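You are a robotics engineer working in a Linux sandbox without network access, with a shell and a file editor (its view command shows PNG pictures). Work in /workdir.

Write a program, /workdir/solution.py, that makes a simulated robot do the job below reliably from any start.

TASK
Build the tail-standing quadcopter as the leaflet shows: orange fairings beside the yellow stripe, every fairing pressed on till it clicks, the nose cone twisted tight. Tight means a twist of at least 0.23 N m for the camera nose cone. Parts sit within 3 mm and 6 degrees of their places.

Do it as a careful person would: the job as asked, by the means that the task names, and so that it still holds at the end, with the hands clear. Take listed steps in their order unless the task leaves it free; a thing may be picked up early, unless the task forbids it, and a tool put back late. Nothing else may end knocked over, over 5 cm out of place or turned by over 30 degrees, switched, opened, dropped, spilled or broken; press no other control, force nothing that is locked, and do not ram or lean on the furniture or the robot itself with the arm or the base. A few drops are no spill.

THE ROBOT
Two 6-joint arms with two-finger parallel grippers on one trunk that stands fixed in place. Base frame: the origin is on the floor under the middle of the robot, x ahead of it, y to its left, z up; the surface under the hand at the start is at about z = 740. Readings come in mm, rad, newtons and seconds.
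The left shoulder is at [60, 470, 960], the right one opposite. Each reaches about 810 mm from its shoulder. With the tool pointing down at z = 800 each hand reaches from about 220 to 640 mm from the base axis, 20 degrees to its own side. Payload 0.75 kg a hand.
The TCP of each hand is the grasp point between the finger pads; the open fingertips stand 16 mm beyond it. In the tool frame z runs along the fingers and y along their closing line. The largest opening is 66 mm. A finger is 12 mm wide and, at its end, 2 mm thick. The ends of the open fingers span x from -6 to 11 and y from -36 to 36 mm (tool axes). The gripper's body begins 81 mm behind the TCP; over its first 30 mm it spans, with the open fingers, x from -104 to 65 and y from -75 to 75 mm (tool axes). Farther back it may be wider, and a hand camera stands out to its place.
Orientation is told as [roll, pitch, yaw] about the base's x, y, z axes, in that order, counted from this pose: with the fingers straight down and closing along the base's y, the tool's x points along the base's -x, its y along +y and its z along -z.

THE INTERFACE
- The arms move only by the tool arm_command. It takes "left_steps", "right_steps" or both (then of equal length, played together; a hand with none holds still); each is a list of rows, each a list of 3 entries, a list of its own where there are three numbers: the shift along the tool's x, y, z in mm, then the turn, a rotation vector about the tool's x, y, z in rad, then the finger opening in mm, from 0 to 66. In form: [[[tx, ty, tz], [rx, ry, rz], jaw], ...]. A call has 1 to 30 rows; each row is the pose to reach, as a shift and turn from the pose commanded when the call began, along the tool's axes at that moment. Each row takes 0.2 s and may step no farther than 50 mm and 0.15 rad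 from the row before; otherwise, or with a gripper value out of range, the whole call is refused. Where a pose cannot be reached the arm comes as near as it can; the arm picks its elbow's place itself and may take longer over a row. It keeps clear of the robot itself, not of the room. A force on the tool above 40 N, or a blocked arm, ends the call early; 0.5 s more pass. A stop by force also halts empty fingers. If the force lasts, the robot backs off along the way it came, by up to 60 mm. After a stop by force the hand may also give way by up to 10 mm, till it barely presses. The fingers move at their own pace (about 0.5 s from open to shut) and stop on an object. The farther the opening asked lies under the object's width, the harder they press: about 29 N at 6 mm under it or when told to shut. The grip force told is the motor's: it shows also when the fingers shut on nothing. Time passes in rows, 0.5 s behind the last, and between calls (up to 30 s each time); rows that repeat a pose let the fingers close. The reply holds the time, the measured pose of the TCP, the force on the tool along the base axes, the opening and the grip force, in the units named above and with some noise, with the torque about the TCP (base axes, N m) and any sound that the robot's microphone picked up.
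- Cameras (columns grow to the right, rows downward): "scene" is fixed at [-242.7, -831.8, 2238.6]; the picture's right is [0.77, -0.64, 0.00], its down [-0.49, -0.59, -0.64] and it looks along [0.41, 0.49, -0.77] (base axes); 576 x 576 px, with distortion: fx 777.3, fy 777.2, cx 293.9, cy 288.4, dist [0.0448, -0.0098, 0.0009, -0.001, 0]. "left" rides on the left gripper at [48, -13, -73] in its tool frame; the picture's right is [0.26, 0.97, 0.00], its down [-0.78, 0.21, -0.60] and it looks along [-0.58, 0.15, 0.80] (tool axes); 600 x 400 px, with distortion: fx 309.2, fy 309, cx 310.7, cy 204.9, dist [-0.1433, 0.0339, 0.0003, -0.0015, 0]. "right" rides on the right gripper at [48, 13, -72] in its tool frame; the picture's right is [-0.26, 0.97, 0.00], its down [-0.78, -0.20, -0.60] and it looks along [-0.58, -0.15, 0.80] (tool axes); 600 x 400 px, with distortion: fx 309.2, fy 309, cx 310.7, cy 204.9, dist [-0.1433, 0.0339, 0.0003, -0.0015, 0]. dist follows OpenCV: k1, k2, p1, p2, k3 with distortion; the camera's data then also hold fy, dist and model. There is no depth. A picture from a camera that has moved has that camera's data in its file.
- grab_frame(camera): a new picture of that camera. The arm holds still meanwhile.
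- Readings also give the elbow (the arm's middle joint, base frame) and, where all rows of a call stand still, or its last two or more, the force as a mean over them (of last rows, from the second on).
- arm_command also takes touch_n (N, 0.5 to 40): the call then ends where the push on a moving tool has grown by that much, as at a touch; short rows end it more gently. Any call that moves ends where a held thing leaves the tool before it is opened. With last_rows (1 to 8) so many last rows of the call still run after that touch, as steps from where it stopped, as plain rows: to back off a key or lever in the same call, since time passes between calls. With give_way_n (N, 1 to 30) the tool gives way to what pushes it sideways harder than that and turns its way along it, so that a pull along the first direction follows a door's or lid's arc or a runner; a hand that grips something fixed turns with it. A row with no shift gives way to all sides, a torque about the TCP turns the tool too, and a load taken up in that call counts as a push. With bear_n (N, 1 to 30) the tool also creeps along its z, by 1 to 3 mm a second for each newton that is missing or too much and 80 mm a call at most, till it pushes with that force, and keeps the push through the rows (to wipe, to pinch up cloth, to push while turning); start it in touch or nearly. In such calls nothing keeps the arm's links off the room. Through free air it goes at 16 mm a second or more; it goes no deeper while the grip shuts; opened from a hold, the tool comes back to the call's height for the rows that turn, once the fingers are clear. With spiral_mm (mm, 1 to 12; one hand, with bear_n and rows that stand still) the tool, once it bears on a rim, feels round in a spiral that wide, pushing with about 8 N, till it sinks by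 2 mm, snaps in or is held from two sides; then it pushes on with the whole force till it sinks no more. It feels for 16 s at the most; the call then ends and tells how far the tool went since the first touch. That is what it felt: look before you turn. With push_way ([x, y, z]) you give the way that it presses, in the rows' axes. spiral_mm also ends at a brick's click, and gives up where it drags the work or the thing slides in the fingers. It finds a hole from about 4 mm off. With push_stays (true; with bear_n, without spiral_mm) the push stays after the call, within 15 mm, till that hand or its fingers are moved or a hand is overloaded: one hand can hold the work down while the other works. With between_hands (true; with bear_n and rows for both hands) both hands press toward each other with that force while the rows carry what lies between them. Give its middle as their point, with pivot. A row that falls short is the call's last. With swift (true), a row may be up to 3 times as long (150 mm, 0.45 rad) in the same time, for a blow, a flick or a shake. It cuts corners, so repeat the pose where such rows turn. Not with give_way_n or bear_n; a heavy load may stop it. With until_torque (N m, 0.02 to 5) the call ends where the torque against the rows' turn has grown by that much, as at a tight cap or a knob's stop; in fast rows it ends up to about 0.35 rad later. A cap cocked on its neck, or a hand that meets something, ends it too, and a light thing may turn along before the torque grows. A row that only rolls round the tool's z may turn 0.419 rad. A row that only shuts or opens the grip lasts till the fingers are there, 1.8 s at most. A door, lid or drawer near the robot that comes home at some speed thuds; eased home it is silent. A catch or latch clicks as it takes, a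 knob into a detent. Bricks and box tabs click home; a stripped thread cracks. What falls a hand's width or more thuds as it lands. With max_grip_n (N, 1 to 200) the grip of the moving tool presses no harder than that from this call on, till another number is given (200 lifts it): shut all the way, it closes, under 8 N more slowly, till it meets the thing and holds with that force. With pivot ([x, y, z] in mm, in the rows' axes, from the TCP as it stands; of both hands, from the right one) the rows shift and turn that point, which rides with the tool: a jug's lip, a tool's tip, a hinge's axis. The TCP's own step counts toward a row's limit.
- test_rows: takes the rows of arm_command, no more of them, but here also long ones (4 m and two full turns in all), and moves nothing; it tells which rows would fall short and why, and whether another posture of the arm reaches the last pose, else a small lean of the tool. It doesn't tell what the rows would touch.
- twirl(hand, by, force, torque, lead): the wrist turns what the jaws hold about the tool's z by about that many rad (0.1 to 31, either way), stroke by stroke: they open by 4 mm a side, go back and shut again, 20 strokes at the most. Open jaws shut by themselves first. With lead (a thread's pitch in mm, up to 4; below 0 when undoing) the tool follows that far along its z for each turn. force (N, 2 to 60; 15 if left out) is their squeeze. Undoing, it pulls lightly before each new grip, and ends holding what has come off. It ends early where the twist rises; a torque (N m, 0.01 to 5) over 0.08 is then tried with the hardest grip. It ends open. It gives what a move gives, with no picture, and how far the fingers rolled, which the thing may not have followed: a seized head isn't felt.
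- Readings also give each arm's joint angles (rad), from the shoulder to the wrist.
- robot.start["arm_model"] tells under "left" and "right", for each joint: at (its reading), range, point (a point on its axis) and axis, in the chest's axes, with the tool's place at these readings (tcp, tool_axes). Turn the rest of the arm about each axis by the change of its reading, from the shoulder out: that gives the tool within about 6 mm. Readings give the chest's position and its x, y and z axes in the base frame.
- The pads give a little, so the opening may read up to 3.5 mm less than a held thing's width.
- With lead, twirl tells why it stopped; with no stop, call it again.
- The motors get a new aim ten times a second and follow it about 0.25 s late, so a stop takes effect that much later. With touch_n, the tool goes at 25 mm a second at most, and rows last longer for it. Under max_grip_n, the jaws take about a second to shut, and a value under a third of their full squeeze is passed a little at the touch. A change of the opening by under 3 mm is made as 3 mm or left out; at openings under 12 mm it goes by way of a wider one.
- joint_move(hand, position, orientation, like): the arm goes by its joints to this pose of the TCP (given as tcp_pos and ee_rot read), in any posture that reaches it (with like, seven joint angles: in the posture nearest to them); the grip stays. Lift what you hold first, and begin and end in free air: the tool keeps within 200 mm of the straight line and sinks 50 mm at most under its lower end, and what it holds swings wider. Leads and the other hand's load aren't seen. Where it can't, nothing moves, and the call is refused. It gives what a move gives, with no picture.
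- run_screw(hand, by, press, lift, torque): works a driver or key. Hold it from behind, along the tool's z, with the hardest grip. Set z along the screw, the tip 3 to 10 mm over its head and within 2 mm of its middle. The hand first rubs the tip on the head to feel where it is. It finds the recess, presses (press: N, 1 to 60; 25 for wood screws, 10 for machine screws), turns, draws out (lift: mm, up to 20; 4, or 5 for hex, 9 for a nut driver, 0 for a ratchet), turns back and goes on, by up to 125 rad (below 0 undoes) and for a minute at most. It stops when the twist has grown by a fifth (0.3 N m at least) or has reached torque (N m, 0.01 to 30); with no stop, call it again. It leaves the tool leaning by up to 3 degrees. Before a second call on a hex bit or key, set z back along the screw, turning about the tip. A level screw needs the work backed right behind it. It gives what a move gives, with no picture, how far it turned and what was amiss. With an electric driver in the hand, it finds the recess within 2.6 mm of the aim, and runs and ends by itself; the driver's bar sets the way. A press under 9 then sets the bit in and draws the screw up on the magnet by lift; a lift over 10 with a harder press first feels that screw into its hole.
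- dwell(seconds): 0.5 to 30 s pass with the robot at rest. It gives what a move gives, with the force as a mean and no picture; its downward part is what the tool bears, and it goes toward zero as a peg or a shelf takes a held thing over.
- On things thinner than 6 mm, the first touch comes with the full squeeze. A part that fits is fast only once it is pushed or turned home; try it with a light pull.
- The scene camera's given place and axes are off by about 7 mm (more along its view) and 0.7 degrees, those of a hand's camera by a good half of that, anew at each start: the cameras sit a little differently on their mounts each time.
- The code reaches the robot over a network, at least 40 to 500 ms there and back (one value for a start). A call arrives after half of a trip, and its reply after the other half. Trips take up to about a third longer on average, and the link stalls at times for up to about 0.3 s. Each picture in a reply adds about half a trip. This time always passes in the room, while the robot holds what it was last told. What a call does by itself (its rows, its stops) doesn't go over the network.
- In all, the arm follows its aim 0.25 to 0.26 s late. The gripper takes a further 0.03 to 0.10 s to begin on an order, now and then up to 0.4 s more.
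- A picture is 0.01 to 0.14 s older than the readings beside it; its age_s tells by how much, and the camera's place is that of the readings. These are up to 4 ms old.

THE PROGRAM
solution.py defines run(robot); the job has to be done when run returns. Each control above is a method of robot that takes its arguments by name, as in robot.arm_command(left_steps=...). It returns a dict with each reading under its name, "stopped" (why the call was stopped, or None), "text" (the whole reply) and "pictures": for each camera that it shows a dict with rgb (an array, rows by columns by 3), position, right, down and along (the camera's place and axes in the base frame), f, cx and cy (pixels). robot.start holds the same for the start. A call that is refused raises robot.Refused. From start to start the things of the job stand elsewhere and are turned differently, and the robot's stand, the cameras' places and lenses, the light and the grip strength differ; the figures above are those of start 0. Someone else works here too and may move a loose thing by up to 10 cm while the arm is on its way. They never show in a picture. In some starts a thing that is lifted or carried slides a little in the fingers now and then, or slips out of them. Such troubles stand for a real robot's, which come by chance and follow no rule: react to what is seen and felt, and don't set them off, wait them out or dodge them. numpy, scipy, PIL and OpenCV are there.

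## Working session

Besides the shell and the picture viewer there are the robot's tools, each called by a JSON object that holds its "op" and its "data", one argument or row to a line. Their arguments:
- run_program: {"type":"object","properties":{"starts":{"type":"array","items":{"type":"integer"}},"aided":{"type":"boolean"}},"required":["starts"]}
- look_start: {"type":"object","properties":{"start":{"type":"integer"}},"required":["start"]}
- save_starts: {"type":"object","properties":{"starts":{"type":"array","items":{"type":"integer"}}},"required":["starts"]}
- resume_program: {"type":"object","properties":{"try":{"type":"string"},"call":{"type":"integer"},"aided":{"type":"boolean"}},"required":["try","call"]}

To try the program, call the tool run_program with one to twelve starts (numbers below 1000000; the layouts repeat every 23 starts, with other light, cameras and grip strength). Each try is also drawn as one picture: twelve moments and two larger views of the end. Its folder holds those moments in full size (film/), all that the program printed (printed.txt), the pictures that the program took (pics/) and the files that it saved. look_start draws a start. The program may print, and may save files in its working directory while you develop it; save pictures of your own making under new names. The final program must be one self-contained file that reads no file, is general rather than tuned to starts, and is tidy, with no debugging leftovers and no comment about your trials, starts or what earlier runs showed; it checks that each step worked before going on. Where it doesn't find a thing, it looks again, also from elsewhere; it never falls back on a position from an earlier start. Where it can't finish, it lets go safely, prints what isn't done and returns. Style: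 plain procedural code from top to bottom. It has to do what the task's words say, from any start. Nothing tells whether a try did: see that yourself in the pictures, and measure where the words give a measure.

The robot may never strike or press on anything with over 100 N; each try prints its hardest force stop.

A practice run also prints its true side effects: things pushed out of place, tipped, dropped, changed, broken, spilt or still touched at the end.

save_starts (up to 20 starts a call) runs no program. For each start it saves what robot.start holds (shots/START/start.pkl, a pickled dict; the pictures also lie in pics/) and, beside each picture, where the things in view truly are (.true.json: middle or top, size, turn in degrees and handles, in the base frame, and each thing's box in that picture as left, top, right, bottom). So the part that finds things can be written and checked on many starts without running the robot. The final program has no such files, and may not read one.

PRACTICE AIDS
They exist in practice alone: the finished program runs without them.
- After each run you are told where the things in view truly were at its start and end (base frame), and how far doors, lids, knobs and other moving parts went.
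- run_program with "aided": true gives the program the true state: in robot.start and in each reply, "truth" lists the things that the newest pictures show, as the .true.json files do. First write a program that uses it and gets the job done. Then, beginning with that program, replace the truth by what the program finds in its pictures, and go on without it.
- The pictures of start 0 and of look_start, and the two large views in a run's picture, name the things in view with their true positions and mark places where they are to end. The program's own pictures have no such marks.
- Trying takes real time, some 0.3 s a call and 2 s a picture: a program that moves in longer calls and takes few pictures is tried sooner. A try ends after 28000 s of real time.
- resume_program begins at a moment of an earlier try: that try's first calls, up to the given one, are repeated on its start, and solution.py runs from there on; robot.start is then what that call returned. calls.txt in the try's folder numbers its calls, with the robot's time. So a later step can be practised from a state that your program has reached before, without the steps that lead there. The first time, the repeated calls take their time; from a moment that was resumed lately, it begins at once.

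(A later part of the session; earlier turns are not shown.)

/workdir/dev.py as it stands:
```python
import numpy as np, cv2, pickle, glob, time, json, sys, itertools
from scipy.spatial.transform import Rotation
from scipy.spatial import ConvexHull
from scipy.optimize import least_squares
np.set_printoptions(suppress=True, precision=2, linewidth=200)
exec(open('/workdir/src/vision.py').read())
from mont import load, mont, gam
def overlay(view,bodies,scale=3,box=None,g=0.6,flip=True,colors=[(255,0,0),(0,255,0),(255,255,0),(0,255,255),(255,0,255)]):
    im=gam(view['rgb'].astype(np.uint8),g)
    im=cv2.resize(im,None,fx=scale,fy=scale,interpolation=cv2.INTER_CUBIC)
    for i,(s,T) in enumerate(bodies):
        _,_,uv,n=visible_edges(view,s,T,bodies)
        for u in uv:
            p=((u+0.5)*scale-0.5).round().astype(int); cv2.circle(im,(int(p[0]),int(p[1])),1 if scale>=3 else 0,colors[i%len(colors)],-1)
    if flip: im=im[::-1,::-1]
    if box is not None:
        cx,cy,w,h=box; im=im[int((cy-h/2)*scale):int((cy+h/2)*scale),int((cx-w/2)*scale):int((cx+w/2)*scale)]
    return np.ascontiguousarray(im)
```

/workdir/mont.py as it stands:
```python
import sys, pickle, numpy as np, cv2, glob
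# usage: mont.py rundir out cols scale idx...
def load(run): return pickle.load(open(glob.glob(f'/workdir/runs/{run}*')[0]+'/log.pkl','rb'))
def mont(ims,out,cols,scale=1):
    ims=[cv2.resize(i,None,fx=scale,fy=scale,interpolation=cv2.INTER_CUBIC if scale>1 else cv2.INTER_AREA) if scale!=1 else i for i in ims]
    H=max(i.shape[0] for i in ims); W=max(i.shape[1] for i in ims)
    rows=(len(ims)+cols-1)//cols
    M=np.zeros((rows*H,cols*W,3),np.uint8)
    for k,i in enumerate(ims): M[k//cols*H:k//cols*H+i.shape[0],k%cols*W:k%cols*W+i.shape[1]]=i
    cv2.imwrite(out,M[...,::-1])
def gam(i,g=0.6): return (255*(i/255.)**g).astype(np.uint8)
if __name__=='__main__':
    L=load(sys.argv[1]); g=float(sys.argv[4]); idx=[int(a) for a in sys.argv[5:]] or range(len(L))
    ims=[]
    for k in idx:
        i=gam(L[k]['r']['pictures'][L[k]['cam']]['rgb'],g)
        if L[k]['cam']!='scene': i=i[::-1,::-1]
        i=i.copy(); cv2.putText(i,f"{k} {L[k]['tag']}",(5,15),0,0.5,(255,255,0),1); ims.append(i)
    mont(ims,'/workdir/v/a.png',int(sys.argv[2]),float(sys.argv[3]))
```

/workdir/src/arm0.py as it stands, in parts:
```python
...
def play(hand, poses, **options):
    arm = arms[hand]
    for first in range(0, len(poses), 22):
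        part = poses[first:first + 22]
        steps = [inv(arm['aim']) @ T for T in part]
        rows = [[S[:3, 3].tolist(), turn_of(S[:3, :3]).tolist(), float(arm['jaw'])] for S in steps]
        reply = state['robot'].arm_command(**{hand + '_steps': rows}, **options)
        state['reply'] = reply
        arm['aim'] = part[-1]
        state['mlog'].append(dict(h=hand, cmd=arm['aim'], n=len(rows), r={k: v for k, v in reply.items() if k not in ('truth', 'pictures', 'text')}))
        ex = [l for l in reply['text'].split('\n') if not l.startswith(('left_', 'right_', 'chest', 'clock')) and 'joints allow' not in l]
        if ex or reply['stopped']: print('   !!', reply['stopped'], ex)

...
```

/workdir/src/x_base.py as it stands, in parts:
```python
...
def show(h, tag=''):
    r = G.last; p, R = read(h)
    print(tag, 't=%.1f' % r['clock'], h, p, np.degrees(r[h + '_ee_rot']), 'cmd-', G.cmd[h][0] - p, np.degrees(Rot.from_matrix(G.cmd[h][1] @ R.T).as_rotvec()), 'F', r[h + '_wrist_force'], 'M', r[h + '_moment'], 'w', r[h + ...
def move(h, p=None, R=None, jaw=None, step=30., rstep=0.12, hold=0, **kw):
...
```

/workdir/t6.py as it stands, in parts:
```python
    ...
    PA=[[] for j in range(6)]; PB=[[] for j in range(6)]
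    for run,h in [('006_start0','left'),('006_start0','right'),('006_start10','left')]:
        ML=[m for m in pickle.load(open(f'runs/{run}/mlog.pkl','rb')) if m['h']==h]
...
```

View /workdir/v/a.png

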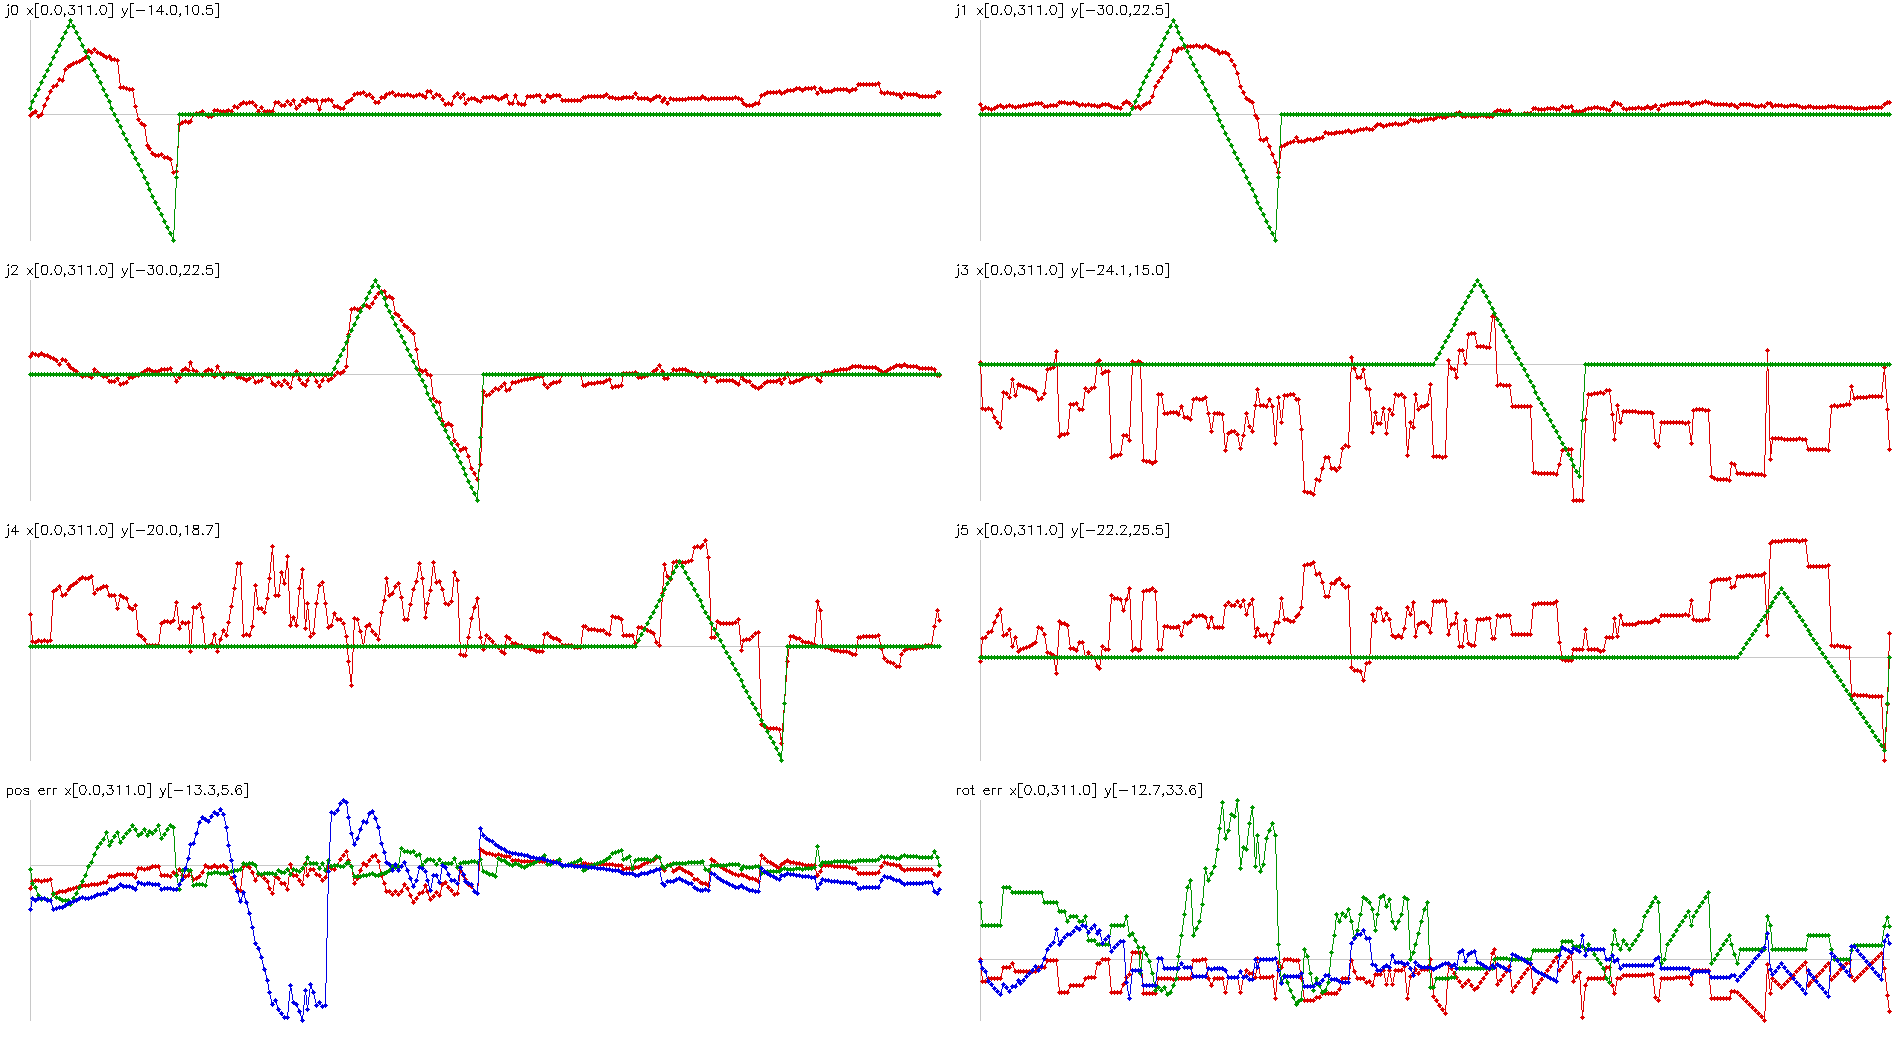

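```bash
cd /workdir
python3 - <<'EOF'
from dev import *
L=load('006_start0')
E=[e for e in L if e['tag']=='jaw']
print([(e['cam'],e['state'][e['cam']+'_gripper_width']) for e in E])
ims=[]
for k in (0,2,5,6):
    e=E[k]; i=cv2.resize(gam(e['r']['pictures'][e['cam']]['rgb'],0.55),None,fx=1.5,fy=1.5,interpolation=cv2.INTER_CUBIC)
    for x in range(0,600,50): cv2.putText(i,str(x),(int(x*1.5),12),0,0.4,(255,0,0),1); cv2.line(i,(int(x*1.5),0),(int(x*1.5),600),(255,0,0),1) if x%100==0 else None
    for y in range(0,400,50): cv2.putText(i,str(y),(0,int(y*1.5)),0,0.4,(255,0,0),1); cv2.line(i,(0,int(y*1.5)),(900,int(y*1.5)),(255,0,0),1) if y%100==0 else None
    ims.append(i)
mont(ims,'v/a.png',2)
EOF
```

```text
[('left', 66.0), ('left', 50.1), ('left', 35.0), ('left', 20.0), ('left', 8.1), ('left', 0.0), ('right', 66.0), ('right', 50.1), ('right', 35.0), ('right', 20.0), ('right', 8.1), ('right', 0.0)]
```

View /workdir/v/a.png

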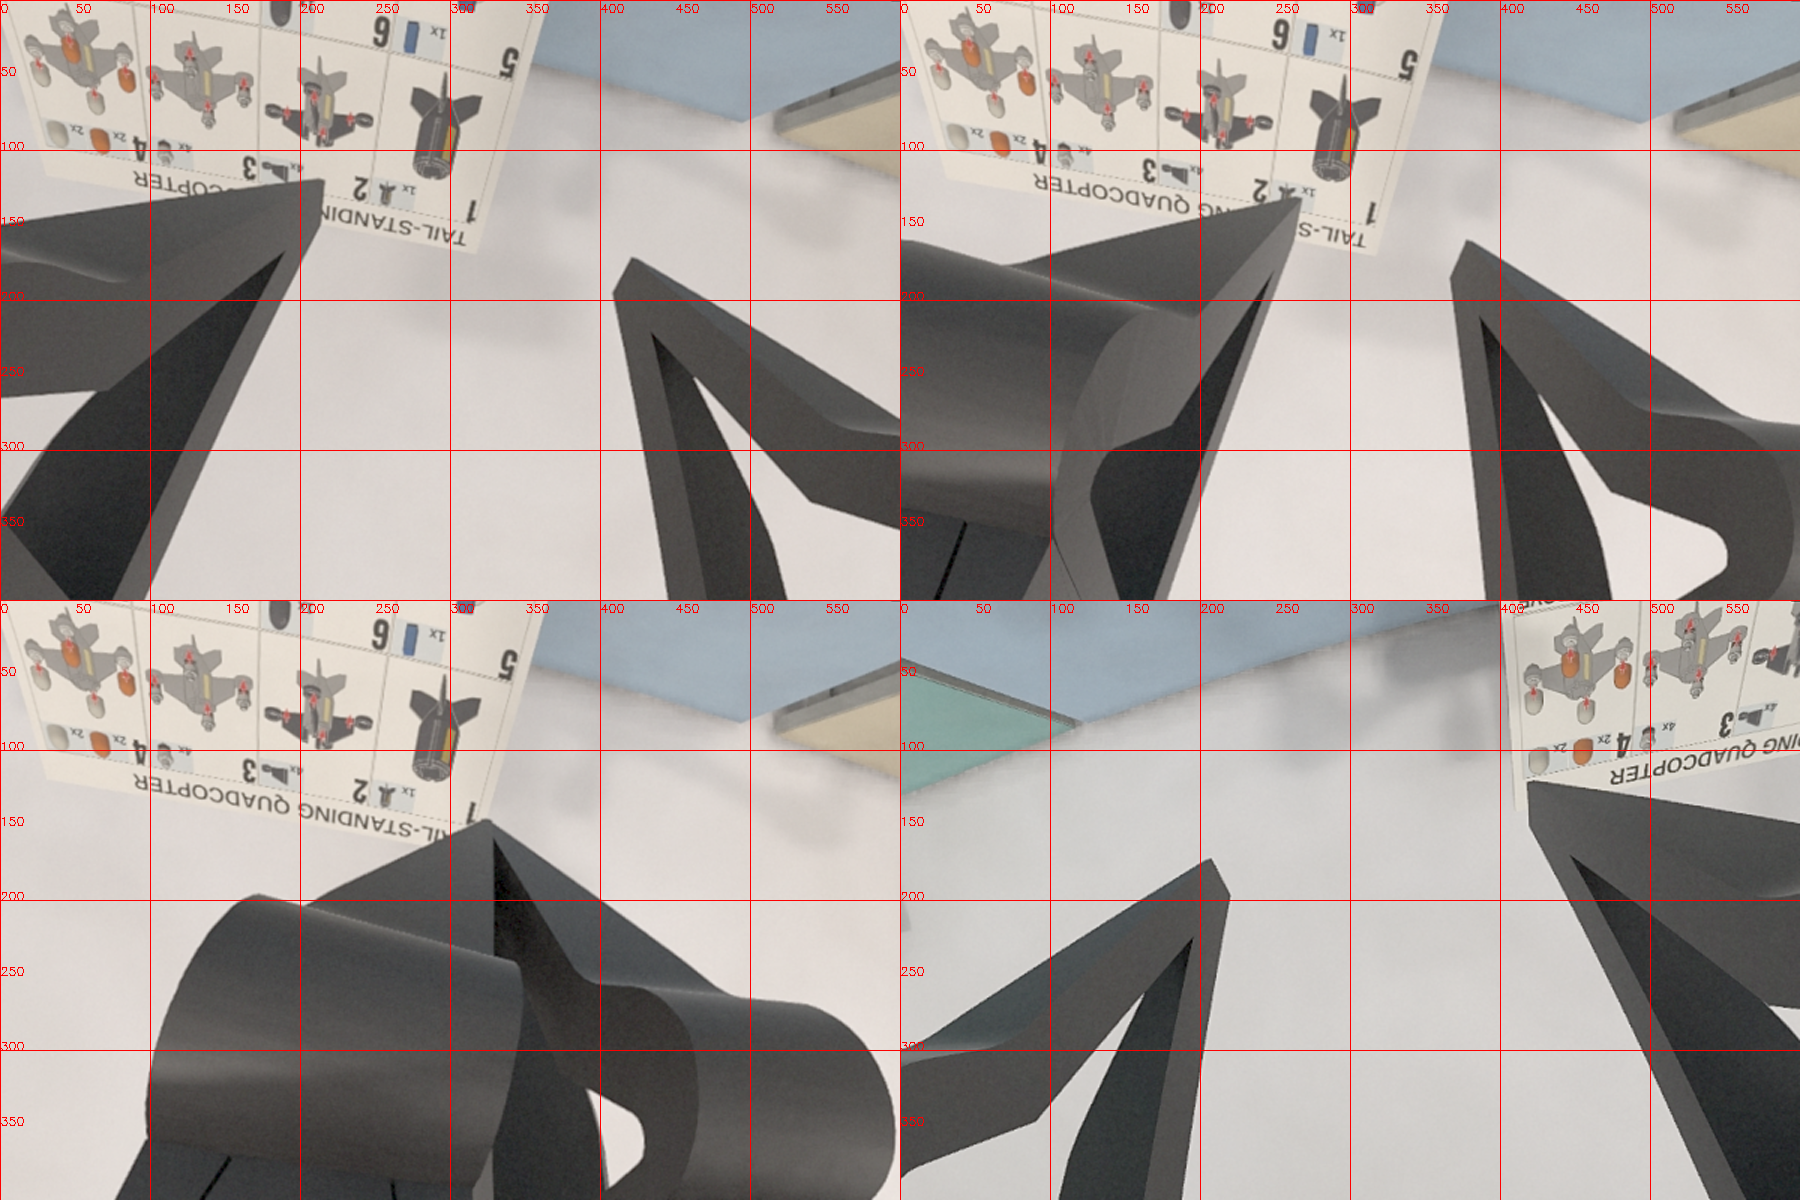

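```bash
cd /workdir && ls && cat src/head.py src/vision.py
```

```text
calib.py
crop.py
dev.py
jig.pkl
masks0.pkl
mont.py
pics
runs
shots
solution.py
src
start0
t1.py
t2.py
t3.py
t4.py
t5.py
t6.py
t7.py
t7b.py
v
import itertools

import cv2
import numpy as np
from scipy.optimize import least_squares
from scipy.spatial import ConvexHull
from scipy.spatial.transform import Rotation

# ---------------------------------------------------------------- poses

def turn(vector):
    return Rotation.from_rotvec(vector).as_matrix()


def turn_of(R):
    return Rotation.from_matrix(R).as_rotvec()


def Rx(a):
    return turn([a, 0, 0])


def Ry(a):
    return turn([0, a, 0])


def Rz(a):
    return turn([0, 0, a])


def pose(p=(0, 0, 0), R=np.eye(3)):
    T = np.eye(4)
    T[:3, :3] = R
    T[:3, 3] = p
    return T


def inv(T):
    return pose(-T[:3, :3].T @ T[:3, 3], T[:3, :3].T)


def apply(T, points):
    return np.asarray(points, float) @ T[:3, :3].T + T[:3, 3]


def nudged(T, step):
    """T shifted by step[:3] and turned about its own origin by step[3:], both in base axes."""
    return pose(T[:3, 3] + step[:3], turn(step[3:]) @ T[:3, :3])


def gap(T, start):
    """The step that nudges start into T."""
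    return np.r_[T[:3, 3] - start[:3, 3], turn_of(T[:3, :3] @ start[:3, :3].T)]


def unit(v):
    return v / np.maximum(np.linalg.norm(v, axis=-1, keepdims=True), 1e-12)


def wrap(angle, period=2 * np.pi):
    return (angle + period / 2) % period - period / 2


# ---------------------------------------------------------------- shapes

def new_shape():
    """Edge samples with their tangents, smooth outlines, and convex hulls that hide what lies behind."""
    return dict(points=np.zeros((0, 3)), tangents=np.zeros((0, 3)), lathes=[], lofts=[], hulls=[])


def add_lines(shape, corners, T=np.eye(4), closed=False, step=1.5):
    corners = apply(T, corners)
    ends = np.roll(corners, -1, 0) if closed else corners[1:]
    for a, b in zip(corners, ends):
        n = max(1, int(np.linalg.norm(b - a) / step + 0.137))
        share = (np.arange(n) + 1.0) / (n + 1)
        shape['points'] = np.vstack([shape['points'], a + share[:, None] * (b - a)])
        shape['tangents'] = np.vstack([shape['tangents'], np.tile(unit(b - a), (n, 1))])


def add_arc(shape, radius, z, T=np.eye(4), start=0.0, end=2 * np.pi, step=1.5):
    n = max(8, int(radius * (end - start) / step + 0.137))
    a = start + (np.arange(n) + 0.5) / n * (end - start)
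    shape['points'] = np.vstack([shape['points'], apply(T, np.c_[radius * np.cos(a), radius * np.sin(a), z + 0 * a])])
    shape['tangents'] = np.vstack([shape['tangents'], np.c_[-np.sin(a), np.cos(a), 0 * a] @ T[:3, :3].T])


def add_hull(shape, corners, T=np.eye(4)):
    corners = apply(T, corners)
    planes = ConvexHull(corners).equations
    planes = planes[np.unique(planes.round(3), axis=0, return_index=True)[1]]
    middle = corners.mean(0)
    shape['hulls'].append((planes, middle, np.linalg.norm(corners - middle, axis=1).max(), corners))


def add_box(shape, x, y, z, T=np.eye(4), step=1.5, foot=True):
    ring = [(x[0], y[0]), (x[1], y[0]), (x[1], y[1]), (x[0], y[1])]
    for level in z if foot else z[1:]:
        add_lines(shape, [(a, b, level) for a, b in ring], T, True, step)
    for a, b in ring:
        add_lines(shape, [(a, b, z[0]), (a, b, z[1])], T, step=step)
    add_hull(shape, [(a, b, level) for a, b in ring for level in z], T)


def add_lathe(shape, profile, T=np.eye(4), step=1.5):
    """A convex body of revolution about z; profile lists (radius, z) from the bottom up."""
    profile = np.array(profile, float)
    rows = []
    for a, b in zip(profile, profile[1:]):
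        n = max(1, int(np.linalg.norm(b - a) / step + 0.137))
        normal = unit(np.array([b[1] - a[1], a[0] - b[0]]))
        rows += [np.r_[a + (k + 0.5) / n * (b - a), normal] for k in range(n)]
    shape['lathes'].append((np.array(rows), T))
    coarse = profile[np.unique(np.linspace(0, len(profile) - 1, 6).round().astype(int))]
    a = np.arange(16) * np.pi / 8
    add_hull(shape, np.vstack([np.c_[r * np.cos(a), r * np.sin(a), z + 0 * a] for r, z in coarse]), T)


def add_loft(shape, first, second):
    """A convex body ruled between two closed curves with equally many points."""
    shape['lofts'].append((first, second))
    add_hull(shape, np.vstack([first[::4], second[::4]]))


def edges_seen_from(shape, eye):
    """All edge samples of a shape, with the outlines of its smooth parts as they appear from eye."""
    points, tangents = [shape['points']], [shape['tangents']]
    for rows, T in shape['lathes']:
        local = apply(inv(T), eye)
        r, z, nr, nz = rows.T
        cosine = (nr * r + nz * (z - local[2])) / np.maximum(nr * np.hypot(*local[:2]), 1e-9)
        for side in (-1, 1):
            a = np.arctan2(local[1], local[0]) + side * np.arccos(np.clip(cosine, -1, 1))
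            P = np.c_[r * np.cos(a), r * np.sin(a), z]
            tangent = unit(np.cross(np.c_[nr * np.cos(a), nr * np.sin(a), nz], P - local))
            points.append(apply(T, P))
            tangents.append(tangent @ T[:3, :3].T * (np.abs(cosine) < 1)[:, None])
    for first, second in shape['lofts']:
        normals = np.cross(np.roll(first, -1, 0) - first, second - first)
        front = ((first - eye) * normals).sum(1) > 0
        share = np.linspace(0.03, 0.97, 36)[:, None]
        for k in (np.argmax(front & ~np.roll(front, 1)), np.argmax(~front & np.roll(front, 1))):
            points.append(first[k] + share * (second[k] - first[k]))
            tangents.append(np.tile(unit(second[k] - first[k]), (len(share), 1)))
    return np.vstack(points), np.vstack(tangents)


def hidden(points, eye, bodies, swell=-0.25):
    """Which of the points cannot be seen from eye for the bodies, each a (shape, pose)."""
    out = np.zeros(len(points), bool)
    for shape, T in bodies:
        back = inv(T)
        start = apply(back, eye)
        rays = apply(back, points) - start
        length = np.linalg.norm(rays, axis=1)
        for planes, middle, radius, _ in shape['hulls']:
            along = np.clip(rays @ (middle - start) / length ** 2, 0, 1)
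            miss = np.linalg.norm(start + along[:, None] * rays - middle, axis=1)
            near = np.flatnonzero(~out & (miss < radius + max(swell, 0)))
            if len(near) == 0:
                continue
            slope = rays[near] @ planes[:, :3].T
            cross = (swell - planes[:, :3] @ start - planes[:, 3]) / np.where(np.abs(slope) < 1e-9, 1e-9, slope)
            enter = np.where(slope <= -1e-9, cross, 0).max(1)
            leave = np.where(slope > -1e-9, cross, 1).min(1)
            out[near[enter < np.minimum(leave, 1)]] = True
    return out


# ---------------------------------------------------------------- cameras

def project(lens, X):
    """Pixels of points given in a camera's frame."""
    z = np.maximum(X[..., 2], 1.0)
    x, y = np.clip(X[..., 0] / z, -2, 2), np.clip(X[..., 1] / z, -2, 2)
    k1, k2, p1, p2, k3 = lens['dist']
    r2 = x * x + y * y
    radial = 1 + r2 * (k1 + r2 * (k2 + r2 * k3))
    u = x * radial + 2 * p1 * x * y + p2 * (r2 + 2 * x * x)
    v = y * radial + p1 * (r2 + 2 * y * y) + 2 * p2 * x * y
    return np.stack([lens['f'] * u + lens['cx'], lens['fy'] * v + lens['cy']], -1)


def rays_of(lens, pixels):
    K = np.array([[lens['f'], 0, lens['cx']], [0, lens['fy'], lens['cy']], [0, 0, 1]])
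    xy = cv2.undistortPoints(np.asarray(pixels, float).reshape(-1, 1, 2), K, np.asarray(lens['dist'], float))[:, 0]
    return np.c_[xy, np.ones(len(xy))]


def make_view(picture):
    """A picture prepared for measuring, with the camera's pose as it is told."""
    axes = np.column_stack([picture['right'], picture['down'], picture['along']])
    told = pose(picture['position'], Rotation.from_matrix(axes).as_matrix())
    lens = dict(f=picture['f'], fy=picture.get('fy', picture['f']), cx=picture['cx'], cy=picture['cy'],
                dist=np.asarray(picture.get('dist', np.zeros(5)), float))
    rgb = np.asarray(picture['rgb']).astype(np.float32)
    return dict(rgb=rgb, tone=cv2.GaussianBlur(rgb, (0, 0), 0.6), lens=lens, told=told, T=told.copy(),
                free=np.ones(rgb.shape[:2], bool))


def pixels_of(view, points):
    return project(view['lens'], apply(inv(view['T']), points))


def in_picture(view, pixels, margin=3):
    height, width = view['free'].shape
    u, v = pixels[..., 0], pixels[..., 1]
    inside = (u > margin) & (u < width - 1 - margin) & (v > margin) & (v < height - 1 - margin)
    return inside & view['free'][np.clip(v, 0, height - 1).round().astype(int), np.clip(u, 0, width - 1).round().astype(int)]


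def sample(image, pixels):
    grid = pixels.astype(np.float32)
    return cv2.remap(image, grid[..., 0], grid[..., 1], cv2.INTER_LINEAR, borderMode=cv2.BORDER_REPLICATE)


def visible_edges(view, shape, T, bodies):
    """Edge samples of one body that this view should show: indices, points, pixels and normals in the picture."""
    eye = view['T'][:3, 3]
    points, tangents = edges_seen_from(shape, apply(inv(T), eye))
    to_camera = inv(view['T']) @ T
    X = apply(to_camera, points)
    pixels = project(view['lens'], X)
    along = project(view['lens'], X + 0.1 * tangents @ to_camera[:3, :3].T) - pixels
    speed = np.linalg.norm(along, axis=1) * np.linalg.norm(X, axis=1) / (0.1 * view['lens']['f'])
    keep = np.flatnonzero((X[:, 2] > 15) & (speed > 0.2) & in_picture(view, pixels))
    keep = keep[~hidden(apply(T, points[keep]), eye, bodies)]
    return keep, points[keep], pixels[keep], unit(along[keep, ::-1] * [1, -1])


def edge_strength(view, pixels, normals, reach):
    """Contrast across each edge sample, at half-pixel offsets along its normal."""
    offsets = np.arange(-2 * reach - 4, 2 * reach + 5) * 0.5
    line = pixels[:, None] + offsets[None, :, None] * normals[:, None]
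    side = normals[:, None, ::-1] * [1, -1]
    tone = sum(sample(view['tone'], line + k * side) for k in (-1.2, 0, 1.2)) / 3
    change = np.linalg.norm(tone[:, 3:] - tone[:, :-3], axis=2) / np.sqrt(3)
    level = (tone[:, 3:] + tone[:, :-3]).mean(2) / 2
    return (offsets[3:] + offsets[:-3]) / 2, change, level


def find_edges(view, pixels, normals, reach):
    """Offset to the likeliest edge within reach pixels of each sample, and how much to trust it."""
    offsets, change, level = edge_strength(view, pixels, normals, int(np.ceil(reach)))
    middle = change[:, 1:-1]
    clear = np.clip((middle - 1.0) / (4 + 0.06 * level[:, 1:-1]), 0, None)
    peak = (middle >= change[:, :-2]) & (middle > change[:, 2:])
    worth = peak * clear / (1 + 0.5 * clear) * np.exp(-(offsets[1:-1] / reach) ** 2)
    k = worth.argmax(1)
    n = np.arange(len(k))
    a, b, c = change[n, k], change[n, k + 1], change[n, k + 2]
    offset = offsets[k + 1] + 0.5 * np.clip(0.5 * (a - c) / np.minimum(a - 2 * b + c, -1e-6), -0.5, 0.5)
    return offset, np.minimum(clear[n, k], 1) ** 2 * (worth[n, k] > 0)


def pixel_slopes(view, points, normals):
    """How far each point moves along its normal in the picture per mm along the base axes."""
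    base = pixels_of(view, points)
    return np.stack([((pixels_of(view, points + 0.01 * axis) - base) * normals).sum(1) / 0.01 for axis in np.eye(3)], 1)


def edge_maps(view, blur):
    """Edge contrast for eight directions of the normal, saturated so that faint edges count too."""
    if blur not in view:
        tone = cv2.GaussianBlur(view['rgb'], (0, 0), 1.0)
        gx, gy = (cv2.Sobel(tone, cv2.CV_32F, *d, scale=0.125) for d in ((1, 0), (0, 1)))
        xx, xy, yy = (gx * gx).mean(2), (gx * gy).mean(2), (gy * gy).mean(2)
        size = np.sqrt(xx + yy)
        clear = np.clip((size - 0.6) / (1.5 + 0.025 * tone.mean(2)), 0, 1) * view['free']
        angle = 0.5 * np.arctan2(2 * xy, xx - yy)
        maps = [(clear * np.cos(angle - k * np.pi / 8) ** 12).astype(np.float32) for k in range(8)]
        view[blur] = np.array([cv2.GaussianBlur(m, (0, 0), blur) - cv2.GaussianBlur(m, (0, 0), 3 * blur + 3) for m in maps])
    return view[blur]


def edge_score(view, pixels, normals, blur):
    """Mean edge response for sets of samples; the last axis but one runs over the samples."""
    maps = edge_maps(view, blur)
    way = np.round(np.arctan2(normals[..., 1], normals[..., 0]) * 8 / np.pi).astype(int) % 8
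    u = np.clip(pixels[..., 0] + 0.5, 0, maps.shape[2] - 1).astype(int)
    v = np.clip(pixels[..., 1] + 0.5, 0, maps.shape[1] - 1).astype(int)
    return (maps[way, v, u] * in_picture(view, pixels, 1)).mean(-1)


def aim_camera(view, bodies, pivot, angle, shift):
    """Search for the camera's pose: turns up to angle about the pivot, shifts up to shift pixels."""
    parts = [(T,) + visible_edges(view, shape, T, bodies)[1:] for shape, T in bodies]
    points = np.vstack([apply(T, P) for T, P, _, _ in parts])
    normals = np.vstack([n for _, _, _, n in parts])
    pick = np.linspace(0, len(points) - 1, min(len(points), 300)).astype(int)
    points, normals = points[pick], normals[pick]
    steps = np.arange(-shift, shift + 1, 2.0)
    shifts = np.stack(np.meshgrid(steps, steps), -1).reshape(-1, 1, 2)
    turns = np.linspace(-angle, angle, 2 * int(angle / 0.035 + 0.5) + 1)
    trials = []
    for w in itertools.product(turns, repeat=3):
        if np.linalg.norm(w) < 1.1 * angle + 1e-6:
            T = pose(pivot) @ pose(R=turn(w)) @ pose(-pivot) @ view['T']
            score = edge_score(view, project(view['lens'], apply(inv(T), points)) + shifts, normals, 2.0)
            du, dv = shifts[score.argmax(), 0] * apply(inv(T), points)[:, 2].mean() / view['lens']['f']
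            trials.append((score.max(), T @ pose((-du, -dv, 0))))
    trials.sort(key=lambda trial: -trial[0])
    return [T for _, T in trials[:3]]
```

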